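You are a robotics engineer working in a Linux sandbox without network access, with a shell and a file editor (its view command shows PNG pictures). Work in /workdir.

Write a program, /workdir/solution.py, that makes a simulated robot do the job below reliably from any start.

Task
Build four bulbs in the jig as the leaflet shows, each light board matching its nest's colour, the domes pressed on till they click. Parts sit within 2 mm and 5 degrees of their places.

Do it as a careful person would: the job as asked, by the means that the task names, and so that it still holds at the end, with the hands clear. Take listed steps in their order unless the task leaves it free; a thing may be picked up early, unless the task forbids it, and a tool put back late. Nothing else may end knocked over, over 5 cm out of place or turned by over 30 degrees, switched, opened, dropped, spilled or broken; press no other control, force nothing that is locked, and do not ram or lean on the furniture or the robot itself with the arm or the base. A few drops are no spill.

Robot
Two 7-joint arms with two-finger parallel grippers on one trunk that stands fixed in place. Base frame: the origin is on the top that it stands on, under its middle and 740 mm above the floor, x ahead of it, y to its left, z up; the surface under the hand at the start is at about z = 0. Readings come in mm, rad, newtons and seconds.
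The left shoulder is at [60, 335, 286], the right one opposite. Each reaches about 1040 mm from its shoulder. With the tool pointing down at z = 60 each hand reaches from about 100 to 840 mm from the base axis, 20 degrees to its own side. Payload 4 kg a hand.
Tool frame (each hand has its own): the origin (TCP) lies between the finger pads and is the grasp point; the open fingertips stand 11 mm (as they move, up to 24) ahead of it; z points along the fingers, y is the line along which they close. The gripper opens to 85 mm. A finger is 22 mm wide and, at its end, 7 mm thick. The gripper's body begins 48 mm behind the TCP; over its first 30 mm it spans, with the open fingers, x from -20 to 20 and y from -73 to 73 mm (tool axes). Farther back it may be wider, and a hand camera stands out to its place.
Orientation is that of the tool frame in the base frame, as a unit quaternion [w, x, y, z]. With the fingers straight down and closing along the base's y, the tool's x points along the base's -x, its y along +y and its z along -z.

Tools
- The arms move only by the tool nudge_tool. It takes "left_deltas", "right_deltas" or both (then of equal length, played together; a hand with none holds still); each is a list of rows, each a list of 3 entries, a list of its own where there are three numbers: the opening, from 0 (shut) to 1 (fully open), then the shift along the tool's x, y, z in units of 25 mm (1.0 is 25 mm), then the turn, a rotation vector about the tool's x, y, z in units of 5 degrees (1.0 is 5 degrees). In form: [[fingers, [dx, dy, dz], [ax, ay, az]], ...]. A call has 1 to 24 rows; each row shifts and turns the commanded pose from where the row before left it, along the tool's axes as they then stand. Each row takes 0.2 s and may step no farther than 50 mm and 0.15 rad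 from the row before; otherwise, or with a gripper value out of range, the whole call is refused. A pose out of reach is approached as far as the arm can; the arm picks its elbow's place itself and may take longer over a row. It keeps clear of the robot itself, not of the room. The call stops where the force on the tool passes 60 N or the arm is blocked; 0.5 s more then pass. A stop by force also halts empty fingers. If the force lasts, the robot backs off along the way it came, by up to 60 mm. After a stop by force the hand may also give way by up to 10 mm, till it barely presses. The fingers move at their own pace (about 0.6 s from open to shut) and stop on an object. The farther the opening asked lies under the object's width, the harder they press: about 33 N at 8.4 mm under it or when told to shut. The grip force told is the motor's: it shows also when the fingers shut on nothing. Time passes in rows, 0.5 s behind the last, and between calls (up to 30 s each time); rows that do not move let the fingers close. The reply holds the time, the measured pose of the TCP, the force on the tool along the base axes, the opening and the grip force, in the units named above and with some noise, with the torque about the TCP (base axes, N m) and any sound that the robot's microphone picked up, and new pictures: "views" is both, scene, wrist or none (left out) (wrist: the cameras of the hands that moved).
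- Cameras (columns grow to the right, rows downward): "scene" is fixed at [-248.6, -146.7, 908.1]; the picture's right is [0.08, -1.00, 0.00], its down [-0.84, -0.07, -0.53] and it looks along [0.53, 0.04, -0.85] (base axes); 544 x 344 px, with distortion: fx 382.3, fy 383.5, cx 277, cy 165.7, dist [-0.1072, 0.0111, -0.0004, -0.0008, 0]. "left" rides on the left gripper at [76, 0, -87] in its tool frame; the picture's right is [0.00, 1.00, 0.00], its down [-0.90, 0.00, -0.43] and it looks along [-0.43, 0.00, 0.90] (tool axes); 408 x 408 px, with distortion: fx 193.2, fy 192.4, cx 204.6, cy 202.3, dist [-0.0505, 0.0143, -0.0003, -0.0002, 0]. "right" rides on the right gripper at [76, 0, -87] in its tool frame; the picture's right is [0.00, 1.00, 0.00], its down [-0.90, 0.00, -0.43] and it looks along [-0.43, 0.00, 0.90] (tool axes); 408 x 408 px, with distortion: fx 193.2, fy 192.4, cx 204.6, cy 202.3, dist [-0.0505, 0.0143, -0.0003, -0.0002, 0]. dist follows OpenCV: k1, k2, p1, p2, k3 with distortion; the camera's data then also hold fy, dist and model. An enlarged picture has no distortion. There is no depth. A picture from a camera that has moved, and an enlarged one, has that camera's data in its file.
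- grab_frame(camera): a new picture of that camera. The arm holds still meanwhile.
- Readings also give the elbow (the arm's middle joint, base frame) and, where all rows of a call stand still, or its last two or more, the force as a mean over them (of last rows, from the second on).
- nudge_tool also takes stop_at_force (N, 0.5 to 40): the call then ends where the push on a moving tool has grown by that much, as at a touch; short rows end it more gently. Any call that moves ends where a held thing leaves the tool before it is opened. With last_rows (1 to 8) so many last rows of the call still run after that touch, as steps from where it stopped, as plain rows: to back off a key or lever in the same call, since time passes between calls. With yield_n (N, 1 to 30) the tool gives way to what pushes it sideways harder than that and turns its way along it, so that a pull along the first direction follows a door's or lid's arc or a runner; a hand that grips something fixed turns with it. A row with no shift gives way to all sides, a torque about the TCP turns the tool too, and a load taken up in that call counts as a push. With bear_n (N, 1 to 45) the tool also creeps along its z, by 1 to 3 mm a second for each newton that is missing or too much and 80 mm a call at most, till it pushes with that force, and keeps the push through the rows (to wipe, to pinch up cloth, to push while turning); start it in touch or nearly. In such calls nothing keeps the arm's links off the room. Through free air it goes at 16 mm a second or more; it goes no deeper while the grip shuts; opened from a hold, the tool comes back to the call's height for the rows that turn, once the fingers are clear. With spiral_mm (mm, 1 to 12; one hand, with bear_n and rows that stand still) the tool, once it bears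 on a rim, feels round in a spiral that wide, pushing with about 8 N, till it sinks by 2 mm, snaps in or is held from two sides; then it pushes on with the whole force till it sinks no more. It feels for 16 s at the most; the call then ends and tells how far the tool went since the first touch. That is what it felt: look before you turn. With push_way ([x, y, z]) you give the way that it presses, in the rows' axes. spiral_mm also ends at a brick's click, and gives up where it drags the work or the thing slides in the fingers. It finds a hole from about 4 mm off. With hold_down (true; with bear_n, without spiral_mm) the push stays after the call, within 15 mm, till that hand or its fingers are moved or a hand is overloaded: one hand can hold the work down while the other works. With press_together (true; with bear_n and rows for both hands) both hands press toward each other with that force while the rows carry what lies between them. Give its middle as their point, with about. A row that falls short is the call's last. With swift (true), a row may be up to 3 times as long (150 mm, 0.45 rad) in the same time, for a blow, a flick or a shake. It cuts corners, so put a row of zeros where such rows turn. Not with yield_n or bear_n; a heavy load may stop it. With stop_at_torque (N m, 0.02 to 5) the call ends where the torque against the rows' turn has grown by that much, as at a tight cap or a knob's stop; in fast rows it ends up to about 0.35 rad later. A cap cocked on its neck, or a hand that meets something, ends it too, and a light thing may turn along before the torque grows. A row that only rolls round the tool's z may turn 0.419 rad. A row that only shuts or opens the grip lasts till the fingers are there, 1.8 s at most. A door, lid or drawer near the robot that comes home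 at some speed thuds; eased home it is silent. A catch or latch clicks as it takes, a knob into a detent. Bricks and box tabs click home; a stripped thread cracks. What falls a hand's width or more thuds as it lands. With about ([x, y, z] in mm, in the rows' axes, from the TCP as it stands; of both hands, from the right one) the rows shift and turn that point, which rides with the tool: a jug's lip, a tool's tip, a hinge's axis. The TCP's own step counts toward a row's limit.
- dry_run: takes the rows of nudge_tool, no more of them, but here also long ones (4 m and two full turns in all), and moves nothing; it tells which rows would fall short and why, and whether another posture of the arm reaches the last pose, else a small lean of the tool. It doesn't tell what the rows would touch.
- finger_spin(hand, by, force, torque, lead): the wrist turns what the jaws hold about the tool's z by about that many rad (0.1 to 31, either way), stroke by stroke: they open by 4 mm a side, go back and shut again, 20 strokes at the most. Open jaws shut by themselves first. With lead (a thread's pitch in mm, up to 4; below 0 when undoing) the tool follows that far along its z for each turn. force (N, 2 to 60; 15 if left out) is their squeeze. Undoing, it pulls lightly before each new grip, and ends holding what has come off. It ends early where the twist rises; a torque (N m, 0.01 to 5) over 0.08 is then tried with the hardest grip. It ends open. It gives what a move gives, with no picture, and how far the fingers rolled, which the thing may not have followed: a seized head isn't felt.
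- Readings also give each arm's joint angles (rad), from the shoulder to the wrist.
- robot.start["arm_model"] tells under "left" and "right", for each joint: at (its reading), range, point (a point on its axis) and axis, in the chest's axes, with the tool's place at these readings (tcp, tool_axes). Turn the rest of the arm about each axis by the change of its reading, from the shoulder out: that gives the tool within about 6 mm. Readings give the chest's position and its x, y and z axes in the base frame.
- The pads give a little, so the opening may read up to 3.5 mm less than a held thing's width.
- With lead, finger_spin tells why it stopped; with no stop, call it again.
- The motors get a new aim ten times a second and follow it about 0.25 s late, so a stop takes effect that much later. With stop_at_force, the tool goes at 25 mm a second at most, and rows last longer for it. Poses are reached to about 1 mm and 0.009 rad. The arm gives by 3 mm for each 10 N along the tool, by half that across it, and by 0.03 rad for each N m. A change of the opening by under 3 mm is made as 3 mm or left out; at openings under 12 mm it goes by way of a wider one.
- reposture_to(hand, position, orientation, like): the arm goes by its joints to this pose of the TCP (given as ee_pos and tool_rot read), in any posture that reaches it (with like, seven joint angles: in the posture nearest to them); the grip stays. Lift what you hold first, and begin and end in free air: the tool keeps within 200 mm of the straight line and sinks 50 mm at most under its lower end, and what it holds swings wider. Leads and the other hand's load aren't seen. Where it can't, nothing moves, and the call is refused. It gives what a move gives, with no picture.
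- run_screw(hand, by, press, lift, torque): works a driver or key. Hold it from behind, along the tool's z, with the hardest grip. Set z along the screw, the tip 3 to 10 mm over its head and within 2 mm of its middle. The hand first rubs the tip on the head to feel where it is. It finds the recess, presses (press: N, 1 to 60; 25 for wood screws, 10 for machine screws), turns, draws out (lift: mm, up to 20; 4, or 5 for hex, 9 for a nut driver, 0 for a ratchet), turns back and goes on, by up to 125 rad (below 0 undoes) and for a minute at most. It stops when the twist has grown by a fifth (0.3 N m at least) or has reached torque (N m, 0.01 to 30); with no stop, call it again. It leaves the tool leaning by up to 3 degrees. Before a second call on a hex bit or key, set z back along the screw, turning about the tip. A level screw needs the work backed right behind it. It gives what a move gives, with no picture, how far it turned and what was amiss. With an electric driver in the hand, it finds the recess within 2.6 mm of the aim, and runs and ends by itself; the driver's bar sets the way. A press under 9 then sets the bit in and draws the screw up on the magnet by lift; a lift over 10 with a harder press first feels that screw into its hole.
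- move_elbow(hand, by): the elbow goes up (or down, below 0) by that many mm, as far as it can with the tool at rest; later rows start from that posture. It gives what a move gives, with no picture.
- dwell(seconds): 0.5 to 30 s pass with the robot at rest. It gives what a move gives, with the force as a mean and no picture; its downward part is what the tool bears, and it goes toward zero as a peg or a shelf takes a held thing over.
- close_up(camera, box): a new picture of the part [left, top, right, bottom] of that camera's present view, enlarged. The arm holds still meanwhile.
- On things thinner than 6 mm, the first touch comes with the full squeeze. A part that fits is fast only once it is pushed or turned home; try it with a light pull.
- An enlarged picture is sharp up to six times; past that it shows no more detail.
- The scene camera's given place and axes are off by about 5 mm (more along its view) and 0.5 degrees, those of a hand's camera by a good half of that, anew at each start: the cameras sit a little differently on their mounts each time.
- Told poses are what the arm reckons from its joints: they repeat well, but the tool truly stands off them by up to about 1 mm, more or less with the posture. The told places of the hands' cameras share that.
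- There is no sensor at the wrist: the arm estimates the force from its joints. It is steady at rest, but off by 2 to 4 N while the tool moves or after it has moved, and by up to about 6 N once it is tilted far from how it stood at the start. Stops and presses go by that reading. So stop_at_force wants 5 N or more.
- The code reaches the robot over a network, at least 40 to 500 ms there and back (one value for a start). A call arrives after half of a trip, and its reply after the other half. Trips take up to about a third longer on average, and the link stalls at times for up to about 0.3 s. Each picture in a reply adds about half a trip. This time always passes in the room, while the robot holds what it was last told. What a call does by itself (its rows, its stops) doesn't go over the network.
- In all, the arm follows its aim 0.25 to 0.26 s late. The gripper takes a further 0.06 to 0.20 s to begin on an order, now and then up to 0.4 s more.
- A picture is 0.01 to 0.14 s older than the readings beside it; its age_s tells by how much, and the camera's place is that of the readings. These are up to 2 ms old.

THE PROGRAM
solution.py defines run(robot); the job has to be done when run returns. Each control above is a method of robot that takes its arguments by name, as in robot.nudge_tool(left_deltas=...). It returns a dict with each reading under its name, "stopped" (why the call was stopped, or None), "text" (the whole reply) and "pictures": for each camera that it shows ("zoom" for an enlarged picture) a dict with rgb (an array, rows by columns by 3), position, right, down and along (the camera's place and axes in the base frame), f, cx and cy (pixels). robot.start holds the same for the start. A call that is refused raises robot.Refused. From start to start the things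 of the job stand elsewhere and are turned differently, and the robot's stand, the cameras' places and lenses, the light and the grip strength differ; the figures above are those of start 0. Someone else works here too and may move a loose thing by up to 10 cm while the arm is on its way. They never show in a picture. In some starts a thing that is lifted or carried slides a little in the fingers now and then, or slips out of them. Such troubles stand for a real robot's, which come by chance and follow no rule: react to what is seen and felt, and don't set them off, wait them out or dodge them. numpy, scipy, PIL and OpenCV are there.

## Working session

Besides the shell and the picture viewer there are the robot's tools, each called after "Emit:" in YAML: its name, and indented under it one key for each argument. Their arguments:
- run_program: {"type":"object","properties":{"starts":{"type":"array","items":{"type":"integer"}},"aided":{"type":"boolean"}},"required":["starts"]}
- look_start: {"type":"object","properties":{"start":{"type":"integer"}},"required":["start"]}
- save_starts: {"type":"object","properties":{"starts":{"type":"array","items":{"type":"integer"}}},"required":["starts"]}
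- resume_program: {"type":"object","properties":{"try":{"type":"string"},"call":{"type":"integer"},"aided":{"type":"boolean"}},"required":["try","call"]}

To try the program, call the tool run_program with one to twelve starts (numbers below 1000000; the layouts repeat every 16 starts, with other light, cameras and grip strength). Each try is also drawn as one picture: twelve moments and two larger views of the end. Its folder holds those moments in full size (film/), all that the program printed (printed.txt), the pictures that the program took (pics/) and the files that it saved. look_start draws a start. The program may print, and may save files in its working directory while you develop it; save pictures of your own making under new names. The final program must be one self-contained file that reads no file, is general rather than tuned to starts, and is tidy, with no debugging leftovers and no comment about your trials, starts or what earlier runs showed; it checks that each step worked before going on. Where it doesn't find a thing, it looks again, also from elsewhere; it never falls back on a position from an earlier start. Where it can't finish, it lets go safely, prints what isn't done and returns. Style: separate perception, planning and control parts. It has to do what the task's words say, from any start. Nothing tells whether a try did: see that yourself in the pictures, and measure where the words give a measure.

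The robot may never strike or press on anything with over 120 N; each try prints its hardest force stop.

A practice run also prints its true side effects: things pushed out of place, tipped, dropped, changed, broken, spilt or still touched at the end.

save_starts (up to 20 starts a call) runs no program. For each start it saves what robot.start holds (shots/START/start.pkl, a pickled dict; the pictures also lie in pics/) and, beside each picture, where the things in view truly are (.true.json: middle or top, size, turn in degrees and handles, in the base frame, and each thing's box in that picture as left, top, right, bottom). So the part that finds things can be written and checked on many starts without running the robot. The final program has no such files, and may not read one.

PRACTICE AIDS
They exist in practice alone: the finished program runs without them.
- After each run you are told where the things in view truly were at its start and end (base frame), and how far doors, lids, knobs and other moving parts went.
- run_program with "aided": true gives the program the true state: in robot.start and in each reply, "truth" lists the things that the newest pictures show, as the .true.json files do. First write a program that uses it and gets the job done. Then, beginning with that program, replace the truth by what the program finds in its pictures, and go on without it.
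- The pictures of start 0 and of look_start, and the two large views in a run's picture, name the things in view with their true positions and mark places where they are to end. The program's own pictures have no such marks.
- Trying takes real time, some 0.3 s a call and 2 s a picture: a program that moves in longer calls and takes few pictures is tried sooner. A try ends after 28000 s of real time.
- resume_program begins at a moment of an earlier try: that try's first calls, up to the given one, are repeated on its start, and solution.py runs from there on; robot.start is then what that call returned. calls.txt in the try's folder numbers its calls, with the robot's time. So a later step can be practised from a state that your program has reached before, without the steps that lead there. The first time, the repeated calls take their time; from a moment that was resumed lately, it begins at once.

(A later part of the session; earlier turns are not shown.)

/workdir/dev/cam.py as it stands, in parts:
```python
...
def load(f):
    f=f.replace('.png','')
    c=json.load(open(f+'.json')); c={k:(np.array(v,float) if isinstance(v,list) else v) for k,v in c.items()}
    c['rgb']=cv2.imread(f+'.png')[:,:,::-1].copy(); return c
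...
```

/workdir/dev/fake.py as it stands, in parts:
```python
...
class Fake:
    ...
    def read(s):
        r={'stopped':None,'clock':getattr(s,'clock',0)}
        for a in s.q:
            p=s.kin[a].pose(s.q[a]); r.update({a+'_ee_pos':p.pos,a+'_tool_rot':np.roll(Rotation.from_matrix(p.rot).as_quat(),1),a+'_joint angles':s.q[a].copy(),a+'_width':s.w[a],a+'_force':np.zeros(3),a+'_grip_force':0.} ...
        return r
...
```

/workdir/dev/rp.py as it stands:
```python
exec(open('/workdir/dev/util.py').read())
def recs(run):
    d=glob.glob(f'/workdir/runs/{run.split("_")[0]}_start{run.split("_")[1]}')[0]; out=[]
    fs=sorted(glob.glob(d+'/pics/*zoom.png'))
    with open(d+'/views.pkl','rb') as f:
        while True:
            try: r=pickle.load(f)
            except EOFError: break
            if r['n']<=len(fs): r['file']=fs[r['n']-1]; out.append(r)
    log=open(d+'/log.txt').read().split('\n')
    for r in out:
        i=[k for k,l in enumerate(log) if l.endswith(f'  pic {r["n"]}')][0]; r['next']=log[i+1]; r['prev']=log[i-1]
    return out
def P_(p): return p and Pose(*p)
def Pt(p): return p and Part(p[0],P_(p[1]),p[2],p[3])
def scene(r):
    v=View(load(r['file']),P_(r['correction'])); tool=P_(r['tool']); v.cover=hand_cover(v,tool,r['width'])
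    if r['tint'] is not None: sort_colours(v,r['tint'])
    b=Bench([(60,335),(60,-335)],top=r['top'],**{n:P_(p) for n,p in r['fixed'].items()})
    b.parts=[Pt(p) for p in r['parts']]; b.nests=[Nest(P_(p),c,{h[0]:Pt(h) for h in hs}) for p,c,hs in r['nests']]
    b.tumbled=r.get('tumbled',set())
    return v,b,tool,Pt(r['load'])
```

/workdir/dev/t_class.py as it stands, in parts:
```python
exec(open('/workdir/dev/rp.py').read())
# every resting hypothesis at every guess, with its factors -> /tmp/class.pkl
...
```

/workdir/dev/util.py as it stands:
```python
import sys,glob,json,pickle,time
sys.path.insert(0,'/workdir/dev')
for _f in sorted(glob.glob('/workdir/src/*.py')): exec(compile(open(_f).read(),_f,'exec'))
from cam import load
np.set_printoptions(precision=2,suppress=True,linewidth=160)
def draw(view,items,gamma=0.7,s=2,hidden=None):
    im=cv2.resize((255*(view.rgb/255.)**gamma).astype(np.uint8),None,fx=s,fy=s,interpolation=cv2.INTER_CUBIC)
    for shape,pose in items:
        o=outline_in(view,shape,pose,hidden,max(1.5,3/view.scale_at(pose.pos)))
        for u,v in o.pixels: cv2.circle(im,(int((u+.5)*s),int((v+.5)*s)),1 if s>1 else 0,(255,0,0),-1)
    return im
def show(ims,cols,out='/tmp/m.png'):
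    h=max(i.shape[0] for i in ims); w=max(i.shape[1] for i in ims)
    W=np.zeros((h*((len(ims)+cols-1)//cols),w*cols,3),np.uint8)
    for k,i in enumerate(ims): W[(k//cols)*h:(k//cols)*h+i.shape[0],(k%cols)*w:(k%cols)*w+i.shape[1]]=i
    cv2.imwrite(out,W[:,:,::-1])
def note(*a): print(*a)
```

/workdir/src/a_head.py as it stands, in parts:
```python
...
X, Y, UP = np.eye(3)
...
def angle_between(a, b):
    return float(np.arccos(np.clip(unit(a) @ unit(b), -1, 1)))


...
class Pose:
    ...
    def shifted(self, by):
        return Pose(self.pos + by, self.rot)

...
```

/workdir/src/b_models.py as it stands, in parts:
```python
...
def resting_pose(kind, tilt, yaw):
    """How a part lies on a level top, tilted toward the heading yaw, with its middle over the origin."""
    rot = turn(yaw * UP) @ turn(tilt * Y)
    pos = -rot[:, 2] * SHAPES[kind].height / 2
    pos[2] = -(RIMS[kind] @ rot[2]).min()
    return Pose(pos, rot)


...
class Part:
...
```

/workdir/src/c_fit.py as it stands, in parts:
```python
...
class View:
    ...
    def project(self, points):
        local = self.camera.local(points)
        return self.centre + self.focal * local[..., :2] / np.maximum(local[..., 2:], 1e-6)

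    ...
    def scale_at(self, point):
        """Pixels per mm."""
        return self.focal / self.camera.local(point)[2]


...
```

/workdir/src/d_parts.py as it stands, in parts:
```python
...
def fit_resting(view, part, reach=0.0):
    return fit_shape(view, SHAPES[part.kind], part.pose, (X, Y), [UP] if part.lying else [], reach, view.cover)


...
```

```bash
cd /workdir && cat src/g_plan.py src/h_arm.py
```

```text
# ======================================================================================
# Planning: grips and set-downs
# ======================================================================================

@dataclass(frozen=True)
class Hold:
    """Where a part is pinched."""
    width: float        # across the part there
    pinch: float        # height of the pinch on the part
    inset: float        # how far in from the fingertips the pinch should lie
    aside: float        # how far off the pads' middle it may lie
    room: float = 0.0   # how far under the pinch the fingers may reach on an upright part
    pitch: int = 0      # how far the hand may lean on an upright part, in degrees


@dataclass(frozen=True)
class Seat:
    """Where a part goes; heights count from the nest's floor."""
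    base: float         # the part's base once it is in place
    rim: float          # the rim that it has to pass
    clear: float        # the fingers have to stay above this
    fall: float         # how far it may slide into place by itself
    slack: float        # how high it may catch on the way in, and yet be let go
    top: float          # where the fingertips meet it once it is in place
    spread: float = 0   # their opening for that


HOLDS = {
    "housing": Hold(width=52, pinch=55, inset=9, aside=0, room=20, pitch=48),
    "driver": Hold(width=20, pinch=27.5, inset=4, aside=6, room=20, pitch=48),
    "sink": Hold(width=40, pinch=11.5, inset=4.5, aside=6, room=7, pitch=48),
    "board": Hold(width=14, pinch=10.5, inset=5.5, aside=6, room=6.5, pitch=48),
    "dome": Hold(width=55, pinch=15.5, inset=9, aside=3, room=12, pitch=48),
}
UPSIDE_DOWN_HOLDS = {
    "housing": Hold(width=26, pinch=15, inset=9, aside=0),
    "driver": Hold(width=20, pinch=8, inset=9, aside=0),
    "sink": Hold(width=40, pinch=3, inset=7, aside=6),
    "board": Hold(width=34, pinch=0.8, inset=7, aside=6),
    "dome": Hold(width=55, pinch=14.5, inset=9, aside=0),
}
SEATS = {
    "housing": Seat(base=0, rim=22, clear=24, fall=3, slack=6, top=62, spread=36),
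    "driver": Seat(base=14, rim=62, clear=63.5, fall=34, slack=10, top=54),
    "sink": Seat(base=56, rim=62, clear=63, fall=3, slack=3.4, top=67),
    "board": Seat(base=67.3, rim=70, clear=71.3, fall=1, slack=2, top=80.2),
    "dome": Seat(base=58, rim=62, clear=56, fall=2, slack=3.2, top=100.5),
}
# Tilts at which a part may be let go on the table, each with the tilt that it then comes to rest at.
SET_DOWN_TILTS = {
    "housing": {0: 0, 74: 74, 180: 180},
    "driver": {0: 0, 90: 90},
    "sink": {0: 0, 45: 0, 90: 90, 180: 180},
    "board": {0: 0, 45: 0, 133: 133, 180: 180},
    "dome": {0: 0, 36: 0, 180: 180},
}
YAWS = np.arange(24) * np.pi / 12
STEEPEST_LEAN, LONGEST_DROP = np.radians(76), 35.0
RELEASE_GAP = 10.0


@dataclass(eq=False)
class Load(Part):
    """A part in the tool frame, and how it is held."""
    hold: Hold = None

    def carried_by(self, tool):
        return Part(self.kind, tool @ self.pose, self.colour)


def hold_for(part):
    return (UPSIDE_DOWN_HOLDS if part.upside_down else HOLDS)[part.kind]


def as_load(part, tool):
    return Load(part.kind, tool.inverse() @ part.pose, part.colour, hold=hold_for(part))


def grips(part, floor):
    """The ways to pinch a part: for each pitch to its axis, the tool poses that do it."""
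    hold, found = hold_for(part), {}
    pinch = part.pose.apply(hold.pinch * UP)
    room, least, most = (hold.room, 0, hold.pitch) if part.upright else (
        pinch[2] - floor - 2, *((60, 180) if part.upside_down else (0, 96)))
    for pitch, yaw in itertools.product([p for p in range(-168, 181, 12) if least <= abs(p) <= most], YAWS):
        rot = part.pose.rot @ tool_axes(yaw, np.radians(pitch))
        dx, dy, dz = -rot[2]
        if abs(dy) > 0.3 or dz < np.cos(STEEPEST_LEAN):
            continue
        aside = min(hold.aside, 18 * abs(dx))
        corner = (FINGER_HALF_WIDTH - aside) * abs(dx) + (hold.width / 2 + 14) * abs(dy)
        inset = min(hold.inset, (room - corner) / dz)
        if inset > 3:
            pad = np.array([np.sign(dx) * aside, 0, fingertip_reach(hold.width) - inset])
            found.setdefault(pitch, []).append(Pose(pinch - rot @ pad, rot))
    return dict(sorted(found.items(), key=lambda entry: abs(entry[0])))


def drop_needed(load, tool, clear):
    """How far a tool pose has to be raised, so that the fingers stay above clear and the hand off the table."""
    fingers = tool.apply(finger_spheres(load.hold.width)[:, :3])[:, 2].min()
    hand = (tool.apply(HAND_SPHERES[:, :3])[:, 2] - HAND_SPHERES[:, 3]).min()
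    return max(0.0, clear - fingers, 14 - hand)


def set_downs(load, spot, tilt):
    """The ways to set a load on a spot at this tilt: for each pitch of the hand, the tool poses."""
    held_at = np.arctan2(-load.pose.axis[0], -load.pose.axis[2])
    for pitch in {round(wrap(held_at + sign * tilt), 6) for sign in (-1, 1)}:
        if abs(pitch) < STEEPEST_LEAN:
            rot = tool_axes(0, pitch)
            foot = np.append((rot @ load.middle)[:2], (part_spheres(load)[:, :3] @ rot[2]).min())
            yield [standing(*spot, yaw) @ Pose(-foot, rot) for yaw in YAWS]


# ======================================================================================
# Planning: stations, carries and paths
# ======================================================================================

SWIVELS = np.array([0.0, -0.7, 0.7, -1.4, 1.4])
LEAST_ROOM, CHECK_STEP = 0.35, 0.04
CLUTTER_HEIGHT, HOVER_GAP, PLUMB_RISE = 62.0, 32.0, 22.0


@dataclass
class Station:
    """A tool pose, the pose above it that it is approached from, and the arm's posture there."""
    tool: Pose
    hover: Pose
    joints: np.ndarray
    cost: float
    rest_tilt: float = 0.0

    @property
    def slant(self):
        return (self.hover.pos - self.tool.pos) * [1, 1, 0]


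@dataclass
class Carry:
    """A plan to take a part to a nest or, without one, to a free spot on the table."""
    arm: object
    part: Part
    nest: Nest
    opening: float
    pick: Station
    cost: float


def lean_cost(lean):
    return 3 * lean ** 2 + np.abs(lean)


def travel_cost(start, end):
    return 0.12 * np.abs(end - start).max(-1) + 0.1 * np.abs(end - start)[..., :6].max(-1)


def best_of(arms, stations_for):
    """The arm, and that one of its stations, which is cheapest from where the arms are now."""
    options = [(arm, station) for arm in arms for station in stations_for(arm)]
    if not options:
        raise Setback("there is no room for the hand there")
    return min(options, key=lambda option: option[1].cost + travel_cost(option[0].joints, option[1].joints))


def nearest(arm, stations):
    return best_of([arm], lambda _: stations)[1]


class Planner:
    def __init__(self, bench, arms):
        self.bench, self.arms = bench, arms
        self.barred = []
        self.random = np.random.default_rng(0)

    def bar(self, arm, station):
        """Keeps a station that came to nothing, and those like it, out of later plans."""
        self.barred.append((arm, station.joints))

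    def other(self, arm):
        return next(each for each in self.arms if each is not arm)

    def room(self, arm, opening, parked=True, **options):
        other = self.other(arm)
        spheres = other.kinematics.spheres(other.rest if parked else other.joints)
        return Room(self.bench, arm.kinematics, spheres, opening, **options)

    def hover_height(self, point):
        """How high fingers and load have to be over a point before the arm swings."""
        tops = [part.pose.pos[2] + SHAPES[part.kind].height for part in self.bench.built
                if flat_distance(part.pose.pos, point) < 200]
        return max(tops + [CLUTTER_HEIGHT]) + HOVER_GAP

    def stations(self, arm, room, tools, lift=0.0, slant=0.0):
        """The stations, cheapest first, at which the arm can come down by lift to one of the tool poses.

        With a slant (a level shift for each pose) only the last of the way is plumb.
        """
        pos, rot = np.array([tool.pos for tool in tools]), np.array([tool.rot for tool in tools])
        knee, hover = pos + min(lift, PLUMB_RISE) * UP, pos + lift * UP + slant
        way = [pos, (pos + knee) / 2, knee, (2 * knee + hover) / 3, (knee + 2 * hover) / 3, hover] if lift else [pos]
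        slack = np.min([room.for_hand(place, rot) for place in way], 0)
        index = np.repeat(np.flatnonzero(slack > LEAST_ROOM), len(SWIVELS))
        if not len(index):
            return []
        high, reached = arm.kinematics.solve(hover[index], rot[index], np.resize(SWIVELS, len(index)))
        free = np.ones(len(high), bool)
        for barred_arm, joints in self.barred:
            free &= (barred_arm is not arm) | (np.abs(high - joints).max(1) > 0.45)
        index, high = index[reached[free]], high[free]
        if not len(index):
            return []
        low, followed = arm.kinematics.follow(high, hover[index], pos[index], rot[index])
        slack = np.min([slack[index], room.for_links(high), room.for_links(low)], 0)
        lean = np.arccos(np.clip(-rot[index, 2, 2], -1, 1))
        cost = 8 * np.maximum(1.2 - slack, 0) ** 2 + lean_cost(lean) + 0.25 * high[:, 2] ** 2
        cost += 5 * np.maximum(np.abs(high[:, 0]) - 1.9, 0)
        return [Station(tools[index[i]], Pose(hover[index[i]], rot[index[i]]), high[i], cost[i])
                for i in np.argsort(cost) if followed[i] and slack[i] > LEAST_ROOM]

    def picks(self, arm, part, tools, opening):
        """Stations for these grips: from straight above or, where room is short, from behind the hand."""
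        lift = max(PLUMB_RISE, self.hover_height(part.middle) - part_spheres(part)[:, 2].min())
        room = self.room(arm, opening, spare=[part] + self.bench.stack_under(part))
        found = self.stations(arm, room, tools, lift)
        if not found or found[0].cost > 3:
            back = np.array([-tool.axis * [1, 1, 0] for tool in tools])
            found += self.stations(arm, room, tools, lift, lift * back)
        return sorted(found, key=lambda station: station.cost)

    def seatings(self, arm, load, nest, spare=()):
        """Stations that set the load into a nest."""
        seat, found = SEATS[load.kind], []
        spot = nest.pose.pos + seat.base * UP
        room = self.room(arm, load.hold.width + RELEASE_GAP, spare=[*spare, *nest.holds.values()])
        for tools in set_downs(load, spot, 0.0) if load.hold is HOLDS[load.kind] else []:
            drop = drop_needed(load, tools[0], nest.pose.pos[2] + seat.clear)
            if drop < seat.fall:
                found += self.stations(arm, room, [tool.shifted(drop * UP) for tool in tools],
                                       self.hover_height(spot) - spot[2] - drop)
        return found

    def asides(self, arm, load, spare=()):
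        """Stations, cheapest first, that set the load on a free spot of the table, as upright as may be."""
        room, found = self.room(arm, load.hold.width + RELEASE_GAP, spare=spare), []
        for (tilt, rest_tilt), (rank, spot) in itertools.product(
                np.radians(list(SET_DOWN_TILTS[load.kind].items())), enumerate(self.free_spots(spare))):
            for tools in set_downs(load, spot, tilt):
                drop = drop_needed(load, tools[0], 1.5)
                extra = 0.2 * rank + 7 * rest_tilt + 0.1 * drop + 0.5 * (tilt - rest_tilt)
                steady = tilt == rest_tilt and (rest_tilt > 0 or load.kind in ("housing", "driver"))
                if drop < (3 if steady else LONGEST_DROP) and all(extra < other.cost for other in found[8:9]):
                    tools = [tool.shifted(drop * UP) for tool in tools]
                    for station in self.stations(arm, room, tools, self.hover_height(spot) - drop):
                        found.append(replace(station, cost=station.cost + extra, rest_tilt=rest_tilt))
                    found.sort(key=lambda station: station.cost)
        return found

    def free_spots(self, spare):
        """The roomiest spots on the table that both arms reach well."""
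        spots = grid(np.arange(0, 700, 20), np.arange(-500, 400, 20), [0])
        gaps = [self.bench.to_tall(spots + 60 * UP) - 70, self.bench.to_jig(spots), self.bench.to_tray(spots),
                self.bench.from_edge(spots) - 50]
        gaps += [part.distance(spots + 10 * UP) for part in self.bench.parts if part not in spare]
        for arm, farthest in zip(self.arms, (650, 850)):
            reach = np.linalg.norm(spots[:, :2] - arm.kinematics.points[0, :2], axis=1)
            gaps += [reach - 200, farthest - reach]
        gaps, found = np.min(gaps, 0), []
        while len(found) < 4 and gaps.max() > 35:
            found.append(spots[gaps.argmax()])
            gaps[np.linalg.norm(spots - found[-1], axis=1) < 100] = 0
        return found

    def carries(self, part, nests):
        """The cheapest carry of a part to each of these nests (None is the table) that it can be taken to."""
        best, places = {}, {}
        for (pitch, tools), gap, arm in itertools.product(
                grips(part, self.bench.floor_at(part.middle)).items(), (14, 8), self.arms):
            extra = 0.15 * (14 - gap) + 0.4 * (arm is not self.arms[0])
            least = extra + (2 * lean_cost(np.radians(pitch)) if part.upright else 0)
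            open_to_better = [nest for nest in nests if nest not in best or best[nest].cost > least + 0.3]
            opening = hold_for(part).width + gap
            picks = self.picks(arm, part, tools, opening)[:20] if open_to_better else []
            for nest in open_to_better if picks else []:
                if (key := (pitch, arm, nest)) not in places:
                    load = as_load(part, picks[0].tool)
                    places[key] = self.seatings(arm, load, nest, [part]) if nest else self.asides(arm, load, [part])
                for pick, place in itertools.product(picks, places[key][:20]):
                    cost = extra + pick.cost + place.cost
                    cost += travel_cost(arm.joints, pick.joints) + travel_cost(pick.joints, place.joints)
                    if nest not in best or cost < best[nest].cost:
                        best[nest] = Carry(arm, part, nest, opening, pick, cost)
        return sorted(best.values(), key=lambda carry: carry.cost)

    def best_aside(self, arm, nests):
        """Where to put the load down on the table, so that it can best be taken on to one of the nests."""
        options = []
        for station in self.asides(arm, arm.load):
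            if len(options) < 6 and all(differ(station.tool, other.tool, 20, 0.7) for other in options):
                part = settled(arm.load.carried_by(station.tool), station.rest_tilt)
                onward = [] if part.upside_down else self.carries(part, nests[:1])
                station.cost += min([carry.cost for carry in onward] + [8])
                options.append(station)
        return nearest(arm, options)

    def presses(self, arm, nest, part):
        """Stations at which the fingertips stand on a part that is in its place."""
        seat = SEATS[part.kind]
        top = part.pose.pos + (seat.top - seat.base) * UP
        tools = [Pose(top + fingertip_reach(seat.spread) * UP, tool_axes(yaw)) for yaw in YAWS]
        room = self.room(arm, seat.spread, spare=nest.holds.values())
        return self.stations(arm, room, tools, self.hover_height(top) - top[2])

    def viewpoints(self, arm, point, distance, floor=CLUTTER_HEIGHT):
        """Stations from which the hand's camera has a clear sight of a point, from so far."""
        seen_at = arm.mount.apply(distance * unit(np.array([0, -0.2, 1])))
        tools = []
        for yaw, pitch in itertools.product(YAWS, (0, -0.35, 0.35, -0.7, 0.7)):
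            tool = Pose(point - tool_axes(yaw, pitch) @ seen_at, tool_axes(yaw, pitch))
            sight = np.linspace(tool.apply(arm.mount.pos), point, 25)
            if (self.bench.to_tall(sight) > np.linspace(20, 0, 25)).all():
                tools.append(tool)
        return self.stations(arm, self.room(arm, FULL_OPENING, floor=floor), tools) if tools else []

    def parking(self, arm):
        """A posture high above the other arm's work, pointing along the wall."""
        along = self.bench.wall.rot[:, 0]
        along = along * np.sign(along @ self.bench.leaflet.pos + along @ self.bench.jig.pos)
        return np.array([arm.kinematics.sense * np.arctan2(along[1], along[0]), 0, 0, 0.45, 0, 0.6, 0])

    def path(self, arm, goal, floor):
        """Postures that lead the arm, with its load, to the goal in straight joint moves."""
        room = self.room(arm, arm.opening, parked=False, floor=floor, load=arm.load)
        start = np.clip(arm.joints, *(arm.kinematics.limits + [0.04, -0.04]).T)
        nodes = np.vstack([start, goal, self.detours(arm, goal)])
        for margin, steepness, rounds in ((0.9, 1.0, 0), (0.9, 0.3, 60), (0.6, 0.2, 100), (0.35, 0.1, 200)):
            is_clear = clearance_test(room, nodes[:2], margin, steepness)
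            targets = nodes[self.random.integers(len(nodes), size=rounds)] + self.random.normal(0, 0.4, (rounds, 7))
            if route := shortest_route(nodes, is_clear) or explored_route(nodes[:2], targets, is_clear):
                return [joints for a, b in zip(route, route[1:]) for joints in pieces(a, b, 0.9, 6)]
        raise Setback(f"no clear path for the {arm.side} arm")

    def detours(self, arm, goal):
        """Postures to go by: raised, shifted aside and tucked up."""
        shifts = np.array([z * UP for z in (40, 110, 220)] + [90 * heading(a) + 50 * UP for a in YAWS[::3]])
        bases = np.repeat([arm.joints, goal, (arm.joints + goal) / 2], len(shifts), 0)
        pos, rot = arm.kinematics.forward(bases)[:2]
        joints, fine = arm.kinematics.follow(bases, pos, pos + np.tile(shifts, (3, 1)), rot)
        tucked = [[base[0], *posture[1:6], roll] for base in (arm.joints, goal, arm.rest)
                  for posture in (arm.rest, TUCKED) for roll in (arm.joints[6], goal[6])]
        return np.vstack([joints[fine], tucked])


def clearance_test(room, ends, margin, steepness):
    """A test of which postures keep this margin; near an end that has less room, it grows with the distance."""
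    slack = room.for_arm(ends)

    def is_clear(joints):
        rising = slack - 0.1 + steepness * np.abs(joints[:, None] - ends)[..., :6].max(2)
        return (room.for_arm(joints) >= np.minimum(margin, rising.min(1))) & room.kinematics.within(joints, 0.03)

    return is_clear


def shortest_route(nodes, is_clear):
    """The shortest clear route from the first to the second of these postures by way of the others, or none."""
    usable = is_clear(nodes)
    lengths = (travel_cost(nodes[:, None], nodes) + 0.1) * usable * usable[:, None]
    checked = set()
    while len(checked) < 150:
        before, route = dijkstra(lengths, indices=0, return_predecessors=True)[1], [1]
        while route[0] > 0:
            route.insert(0, int(before[route[0]]))
        if route[0] != 0:
            break
        unchecked = [edge for edge in zip(route, route[1:]) if edge not in checked]
        if not unchecked:
            return list(nodes[route])
        a, b = unchecked[0]
        checked.add((a, b))
        if not is_clear(pieces(nodes[a], nodes[b], CHECK_STEP, 7)).all():
            lengths[a, b] = lengths[b, a] = 0
    return []


def explored_route(ends, targets, is_clear):
    """Grows a tree of clear moves from each of two postures toward the targets, till they meet; or none."""
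    def grow(tree, target):
        branch = min(tree, key=lambda each: np.linalg.norm(each[-1] - target))
        way = pieces(branch[-1], target, CHECK_STEP, 7)
        reached = np.append(is_clear(way), False).argmin()
        if reached == len(way) or reached > 4:
            branch = branch + [target if reached == len(way) else way[reached - 3]]
            tree.append(branch)
        return branch

    trees = [[[end]] for end in ends]
    for k, target in enumerate(targets):
        first = grow(trees[k % 2], target)
        second = grow(trees[1 - k % 2], first[-1])
        if second[-1] is first[-1]:
            route = (first + second[-2::-1])[::-1 if k % 2 else 1]
            return shortest_route(np.vstack([ends, *route[1:-1]]), is_clear) or route
    return []


def pieces(start, end, longest, counted):
    """Evenly spaced postures up to end, no more than longest apart in the first counted joints."""
    count = 1 + int(np.abs(end - start)[:counted].max() / longest)
    return np.linspace(start, end, count + 1)[1:]


# ======================================================================================
# Control: one arm, its gripper and its camera
# ======================================================================================

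class Arm:
    """Moves one arm, and keeps the pose that it was told to take (aim) beside the measured one."""
    ROW_SHIFT, ROW_TURN, ROWS = 30.0, 0.1, 24
    TOUCH, SQUEEZE = 8.0, 8.0

    def __init__(self, robot, side, readings):
        self.robot, self.side, self.readings = robot, side, readings
        self.kinematics = Kinematics(robot.start["arm_model"][side], np.array(readings["chest position"], float))
        self.aim = self.pose
        self.opening = FULL_OPENING
        self.lens = robot.start["pictures"][side]
        self.mount = self.pose.inverse() @ camera_frame(self.lens)
        self.correction, self.tint, self.load = None, None, None
        self.rest = self.tucked()

    def reading(self, name):
        return np.array(self.readings[f"{self.side}_{name}"], float)

    @property
    def pose(self):
        return Pose(self.reading("ee_pos"), Rotation.from_quat(np.roll(self.reading("tool_rot"), -1)).as_matrix())

    @property
    def joints(self):
        return self.reading("joint angles")

    @property
    def width(self):
        return float(self.reading("width"))

    @property
    def held(self):
        """The load where it is now, in the base frame."""
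        return self.load and self.load.carried_by(self.pose)

    def tucked(self):
        """A posture with the upper arm upright and the hand drawn in, toward where it is now."""
        reach = self.pose.pos - self.kinematics.points[0]
        bearing = self.kinematics.sense * np.arctan2(reach[1], reach[0])
        return np.append(bearing, TUCKED[1:])

    def call(self, control, **arguments):
        try:
            reply = getattr(self.robot, control)(**arguments)
        except self.robot.Refused as refusal:
            raise Setback(f"{control} was refused: {refusal}") from refusal
        self.readings.update(reply)
        return reply

    def rows_to(self, targets, step):
        rows, pose = [], self.aim
        for target in targets:
            shift = target.pos - pose.pos
            twist = Rotation.from_matrix(pose.rot.T @ target.rot).as_rotvec()
            count = max(1, int(np.ceil(max(np.linalg.norm(shift) / step, np.linalg.norm(twist) / self.ROW_TURN))))
            for i in range(count):
                along = shift @ pose.rot @ turn(twist * i / count) / count
                rows.append([self.opening / FULL_OPENING, (along / 25).tolist(),
                             (np.degrees(twist) / count / 5).tolist()])
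            pose = target
        return rows

    def glide(self, *targets, step=ROW_SHIFT, **options):
        """Moves the tool in straight lines; returns the last reply."""
        rows = self.rows_to(targets, step)
        for first in range(0, len(rows), self.ROWS):
            reply = self.call("nudge_tool", **{f"{self.side}_deltas": rows[first:first + self.ROWS]}, **options)
            if reply["stopped"]:
                self.aim = self.pose
                break
        else:
            self.aim = targets[-1]
        self.check_load()
        return reply

    def feel_to(self, *targets, step=5.0):
        """Glides until the tool touches something; returns whether it did."""
        return bool(self.glide(*targets, step=step, stop_at_force=self.TOUCH)["stopped"])

    def aim_for(self, pose):
        """The aim that brings the measured pose to this one, with the arm's present lag."""
        now = self.pose
        return Pose(pose.pos + self.aim.pos - now.pos, pose.rot @ now.rot.T @ self.aim.rot)

    def swing(self, joints, pose=None, splits=2):
        """Goes by the joints to a posture; pose is the exact tool pose there.

        If that is refused it goes in shorter stretches, and those at last by tool moves.
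        """
        pose = pose or self.kinematics.pose(joints)
        try:
            reply = self.call("reposture_to", hand=self.side, position=pose.pos.tolist(), like=joints.tolist(),
                              orientation=np.roll(Rotation.from_matrix(pose.rot).as_quat(), 1).tolist())
        except Setback:
            note("  refused", self.joints, joints)
            if splits:
                self.swing((self.joints + joints) / 2, None, splits - 1)
                return self.swing(joints, pose, splits - 1)
            reply = self.glide(*[self.kinematics.pose(via) for via in pieces(self.joints, joints, 0.08, 7)[:-1]], pose)
        arrived = not reply["stopped"] and not differ(self.pose, pose, 6, 0.06)
        self.aim = pose if arrived else self.pose
        self.check_load()
        if not arrived or np.abs(self.joints - joints).max() > 0.5:
            raise Setback(f"the {self.side} arm didn't arrive: {reply['stopped']}")

    def set_opening(self, opening):
        if abs(opening - self.opening) > 0.5:
            self.opening = float(np.clip(opening, 0, FULL_OPENING))
            self.glide(self.aim)

    def grasp(self, part):
        """Shuts the fingers on a part that stands between them."""
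        self.set_opening(hold_for(part).width - self.SQUEEZE)
        self.load = as_load(part, self.pose)
        self.load.pose.pos[1] -= self.load.pose.apply(self.load.hold.pinch * UP)[1]
        self.check_load()

    def release(self):
        """Opens the fingers; returns the part where it was let go."""
        part, width, self.load = self.held, self.load.hold.width, None
        self.set_opening(width + RELEASE_GAP)
        return part

    def check_load(self):
        """The fingers' opening tells whether the load is still between them."""
        if self.load and not -4.5 < self.width - self.load.hold.width < 2.5:
            part, self.load = self.held, None
            raise Dropped(part, f"the {part.kind} isn't in the {self.side} hand; the opening is {self.width:.1f} mm")

    def picture(self, box):
        reply = self.call("close_up", camera=self.side, box=[int(round(v)) for v in box])
        view = View(reply["pictures"]["zoom"], self.correction)
        view.cover = hand_cover(view, self.pose, self.width)
        return view if self.tint is None else sort_colours(view, self.tint)

    def look_at(self, point, half):
        """An enlarged picture of what lies within half mm of point."""
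        local = (self.pose @ self.mount).local(point)
        size = self.lens["rgb"].shape[0]
        pixel = self.lens["f"] * local[:2] / local[2] + [self.lens["cx"], self.lens["cy"]]
        half = np.clip(self.lens["f"] * half / local[2], size / 12, size / 2)
        pixel = np.clip(pixel, half, size - half)
        return self.picture([*(pixel - half), *(pixel + half)])
```

```bash
cd /workdir && export OMP_NUM_THREADS=1 && cat > dev/t_class2.py <<'EOF'
import pickle,numpy as np,cv2,collections,sys
np.set_printoptions(precision=2,suppress=True,linewidth=200)
OUT=pickle.load(open('/tmp/class.pkl','rb'))
SUP={"housing": (0, 74), "driver": (0,), "sink": (0,), "board": (0,), "dome": (0,)}
PRIOR=float(sys.argv[1])
def ov(a,b): return cv2.intersectConvexConvex(a,b)[0]/min(cv2.contourArea(a),cv2.contourArea(b))
conf=collections.defaultdict(list); dots=collections.defaultdict(list)
for run,n,H,T,built in OUT:
    H=[(h[4]*(1 if h[2] in SUP[h[0]] else PRIOR),)+h for h in H]; H.sort(key=lambda h:-h[0]); kept=[]
    for h in H:
        if h[0]>0.22 and all(ov(h[8],k)<.5 for k in [k[8] for k in kept]+built): kept.append(h)
    for h in kept:
        t=min(T,key=lambda t:np.linalg.norm((t[3]-h[4])[:2]),default=None)
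        true=(t[0],int(round(t[2]/15)*15)) if t and np.linalg.norm((t[3]-h[4])[:2])<16 else ('?',0)
        rival=max([g[0] for g in H if (g[1],g[3])!=(h[1],h[3]) and ov(g[8],h[8])>.5]+[0.01])
        conf[true,(h[1],h[3])].append((h[0],rival/h[0],run,n,h[4][:2].round(),np.array(h[6])))
        if h[1]=='board' and true[0]=='board': dots[true[1],h[2]].append(h[7])
for k,v in sorted(conf.items()):
    s=np.array([x[0] for x in v]); r=np.array([x[1] for x in v])
    print(k,len(v),'score',np.percentile(s,[0,10,50,100]),'rival',np.percentile(r,[50,90,100]),[(x[2],x[3]) for x in v[:4]] if k[0][0]!=k[1][0] or abs(k[0][1]-k[1][1])>10 else '')
for k,v in sorted(dots.items()): print(k,len(v),np.percentile(v,[0,5,25,50,75,100]))
pickle.dump(dict(conf),open('/tmp/conf.pkl','wb'))
EOF
python3 dev/t_class2.py 1.0; cat /tmp/bash_jobs.1000/827bd8e982f1/stderr
```

```text
(('?', 0), ('board', 133)) 2 score [0.34 0.34 0.35 0.37] rival [0.2  0.34 0.38] [('017_50', 20), ('020_100', 56)]
(('?', 0), ('dome', 0)) 118 score [0.25 0.42 0.63 0.85] rival [0.44 0.54 0.78] [('017_48', 18), ('017_48', 24), ('017_48', 28), ('017_50', 20)]
(('?', 0), ('dome', 160)) 17 score [0.4  0.44 0.72 0.84] rival [0.66 0.77 0.96] [('017_48', 43), ('017_53', 21), ('017_53', 23), ('017_53', 24)]
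(('?', 0), ('dome', 180)) 24 score [0.41 0.54 0.78 0.84] rival [0.85 0.94 0.98] [('017_48', 18), ('017_48', 24), ('017_48', 28), ('017_48', 32)]
(('?', 0), ('driver', 90)) 2 score [0.23 0.24 0.28 0.34] rival [0.45 0.78 0.87] [('017_50', 16), ('017_50', 16)]
(('?', 0), ('housing', 74)) 9 score [0.23 0.24 0.3  0.33] rival [0.72 0.96 0.98] [('017_50', 34), ('017_56', 49), ('017_56', 51), ('017_58', 45)]
(('?', 0), ('housing', 180)) 7 score [0.24 0.24 0.25 0.3 ] rival [0.68 0.78 0.87] [('017_50', 34), ('017_55', 19), ('017_56', 20), ('017_58', 26)]
(('?', 0), ('sink', 90)) 96 score [0.22 0.24 0.36 0.63] rival [0.03 0.56 0.98] [('017_48', 18), ('017_48', 20), ('017_48', 24), ('017_48', 24)]
(('?', 0), ('sink', 180)) 1 score [0.22 0.22 0.22 0.22] rival [0.91 0.91 0.91] [('017_58', 36)]
(('board', 0), ('board', 0)) 176 score [0.22 0.48 0.64 0.78] rival [0.48 0.57 0.97] 
(('board', 0), ('board', 133)) 1 score [0.23 0.23 0.23 0.23] rival [0.98 0.98 0.98] [('017_50', 17)]
(('board', 0), ('driver', 90)) 2 score [0.3  0.32 0.41 0.53] rival [0.7  0.76 0.77] [('017_48', 24), ('017_58', 24)]
(('board', 135), ('board', 133)) 13 score [0.39 0.5  0.58 0.7 ] rival [0.49 0.67 0.7 ] 
(('board', 135), ('driver', 90)) 11 score [0.22 0.28 0.4  0.48] rival [0.88 0.95 0.96] [('017_50', 20), ('017_50', 21), ('017_50', 22), ('017_50', 24)]
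(('board', 180), ('board', 180)) 2 score [0.8  0.81 0.82 0.83] rival [0.72 0.74 0.74] 
(('driver', 0), ('driver', 0)) 78 score [0.33 0.48 0.58 0.81] rival [0.62 0.84 0.94] 
(('driver', 0), ('driver', 90)) 3 score [0.31 0.33 0.42 0.5 ] rival [0.91 0.95 0.96] [('017_50', 20), ('017_50', 38), ('017_53', 21)]
(('driver', 0), ('sink', 90)) 2 score [0.29 0.3  0.34 0.38] rival [0.03 0.03 0.03] [('017_50', 34), ('017_63', 20)]
(('driver', 90), ('driver', 0)) 1 score [0.3 0.3 0.3 0.3] rival [1. 1. 1.] [('017_55', 41)]
(('driver', 90), ('driver', 90)) 53 score [0.24 0.46 0.63 0.76] rival [0.48 0.69 0.87] 
(('driver', 105), ('driver', 90)) 4 score [0.35 0.36 0.4  0.44] rival [0.57 0.63 0.64] [('017_58', 26), ('017_58', 28), ('017_58', 30), ('017_58', 34)]
(('housing', 0), ('dome', 160)) 24 score [0.32 0.48 0.59 0.69] rival [0.92 1.   1.  ] [('017_50', 44), ('017_55', 39), ('017_55', 43), ('017_55', 43)]
(('housing', 0), ('dome', 180)) 3 score [0.48 0.5  0.56 0.57] rival [0.92 0.98 0.99] [('018_66', 24), ('018_78', 18), ('020_77', 24)]
(('housing', 0), ('housing', 0)) 22 score [0.29 0.36 0.51 0.61] rival [0.89 0.99 1.  ] 
(('housing', 0), ('sink', 90)) 3 score [0.23 0.23 0.23 0.27] rival [0.54 0.71 0.75] [('017_48', 21), ('017_50', 48), ('017_58', 40)]
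(('housing', 60), ('housing', 74)) 5 score [0.28 0.3  0.38 0.43] rival [0.7  0.83 0.9 ] [('017_48', 41), ('017_58', 38), ('017_58', 43), ('017_58', 44)]
(('housing', 60), ('housing', 180)) 1 score [0.33 0.33 0.33 0.33] rival [0.99 0.99 0.99] [('017_48', 40)]
(('housing', 60), ('sink', 90)) 1 score [0.31 0.31 0.31 0.31] rival [0.6 0.6 0.6] [('017_48', 39)]
(('housing', 75), ('housing', 74)) 22 score [0.41 0.42 0.49 0.57] rival [0.59 0.67 0.73] 
(('sink', 0), ('driver', 90)) 1 score [0.45 0.45 0.45 0.45] rival [0.56 0.56 0.56] [('017_58', 32)]
(('sink', 0), ('sink', 0)) 173 score [0.28 0.4  0.51 0.73] rival [0.89 0.97 1.  ] 
(('sink', 0), ('sink', 90)) 7 score [0.23 0.23 0.38 0.47] rival [0.95 0.98 0.98] [('017_48', 20), ('017_48', 32), ('017_55', 39), ('017_56', 22)]
(('sink', 0), ('sink', 180)) 17 score [0.31 0.34 0.47 0.57] rival [0.92 0.99 0.99] [('017_48', 43), ('017_50', 30), ('017_53', 25), ('017_53', 27)]
(('sink', 90), ('sink', 90)) 11 score [0.32 0.37 0.4  0.67] rival [0.03 0.33 0.35] 
(('sink', 180), ('sink', 0)) 17 score [0.26 0.36 0.49 0.57] rival [0.95 0.99 1.  ] [('017_50', 16), ('017_50', 17), ('017_50', 18), ('017_50', 27)]
(('sink', 180), ('sink', 90)) 1 score [0.28 0.28 0.28 0.28] rival [0.91 0.91 0.91] [('017_58', 38)]
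(('sink', 180), ('sink', 180)) 27 score [0.26 0.47 0.53 0.61] rival [0.95 0.98 0.99] 
(0, 'blue') 74 [0.56 0.66 0.73 0.76 0.79 0.84]
(0, 'orange') 103 [0.   0.57 0.62 0.67 0.71 0.79]
(135, 'blue') 7 [0.21 0.22 0.25 0.27 0.28 0.36]
(135, 'orange') 6 [0.   0.   0.08 0.32 0.33 0.37]
(180, 'orange') 2 [0.23 0.23 0.24 0.26 0.27 0.29]

real	13m3.810s
user	12m46.045s
sys	0m1.445s
```

```bash
cd /workdir && export OMP_NUM_THREADS=1 && cat > dev/t_class3.py <<'EOF'
exec(open('/workdir/dev/rp.py').read())
conf=pickle.load(open('/tmp/conf.pkl','rb')); C={}
def rec(run,n):
    if run not in C: C[run]=recs(run)
    return C[run][n-1]
L=sorted(conf[('?',0),('sink',90)],key=lambda x:-x[0])[::4][:16]+conf[('?',0),('board',133)]+conf[('?',0),('driver',90)]+conf[('driver',0),('driver',90)]+conf[('sink',0),('driver',90)]
ims=[]
for sc,_,run,n,xy,f in L:
    v,b,_,_=scene(rec(run,n)); u=v.project(np.array([*xy,15])).astype(int)+100; h=int(45*v.scale_at(np.array([*xy,15])))
    h=min(h,100); im=cv2.resize(np.pad((255*(v.rgb/255.)**.7).astype(np.uint8),((100,100),(100,100),(0,0)))[u[1]-h:u[1]+h,u[0]-h:u[0]+h],(170,170)); cv2.putText(im,f'{sc:.2f} {run}:{n}',(2,12),0,.4,(255,255,0),1); ims.append(im)
show(ims,8)
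res=[]
for k,V in conf.items():
    if k[0] in(('sink',0),('sink',180)) and k[1][0]=='sink':
        for sc,_,run,n,xy,f in V:
            v,b,_,_=scene(rec(run,n)); s=[]
            for t in (0,np.pi):
                p=Part('sink',resting_pose('sink',t,0).shifted(np.array([*xy,0]))); s.append(fit_resting(v,p,3).support)
            res.append((k[0][1],v.scale_at(p.middle),*s,angle_between(v.camera.pos-p.middle,UP)))
res=np.array(res)
for t in(0,180):
    for lo,hi in((0,1),(1,1.6),(1.6,2.2),(2.2,9)):
        r=res[(res[:,0]==t)&(res[:,1]>lo)&(res[:,1]<=hi)]
        if len(r): print(t,lo,hi,len(r),'diff',np.percentile(r[:,2]-r[:,3],[0,5,25,50,75,95,100]))
EOF
python3 dev/t_class3.py
```

```text
0 0 1 3 diff [0.13 0.13 0.14 0.15 0.16 0.18 0.18]
0 1 1.6 127 diff [-0.16 -0.06  0.02  0.08  0.13  0.19  0.31]
0 1.6 2.2 1 diff [0.2 0.2 0.2 0.2 0.2 0.2 0.2]
0 2.2 9 66 diff [0.15 0.17 0.29 0.4  0.46 0.5  0.54]
180 1 1.6 28 diff [-0.21 -0.21 -0.15 -0.09 -0.05  0.01  0.01]
180 1.6 2.2 2 diff [-0.32 -0.32 -0.32 -0.31 -0.31 -0.3  -0.3 ]
180 2.2 9 15 diff [-0.47 -0.46 -0.39 -0.37 -0.34 -0.24 -0.2 ]
```

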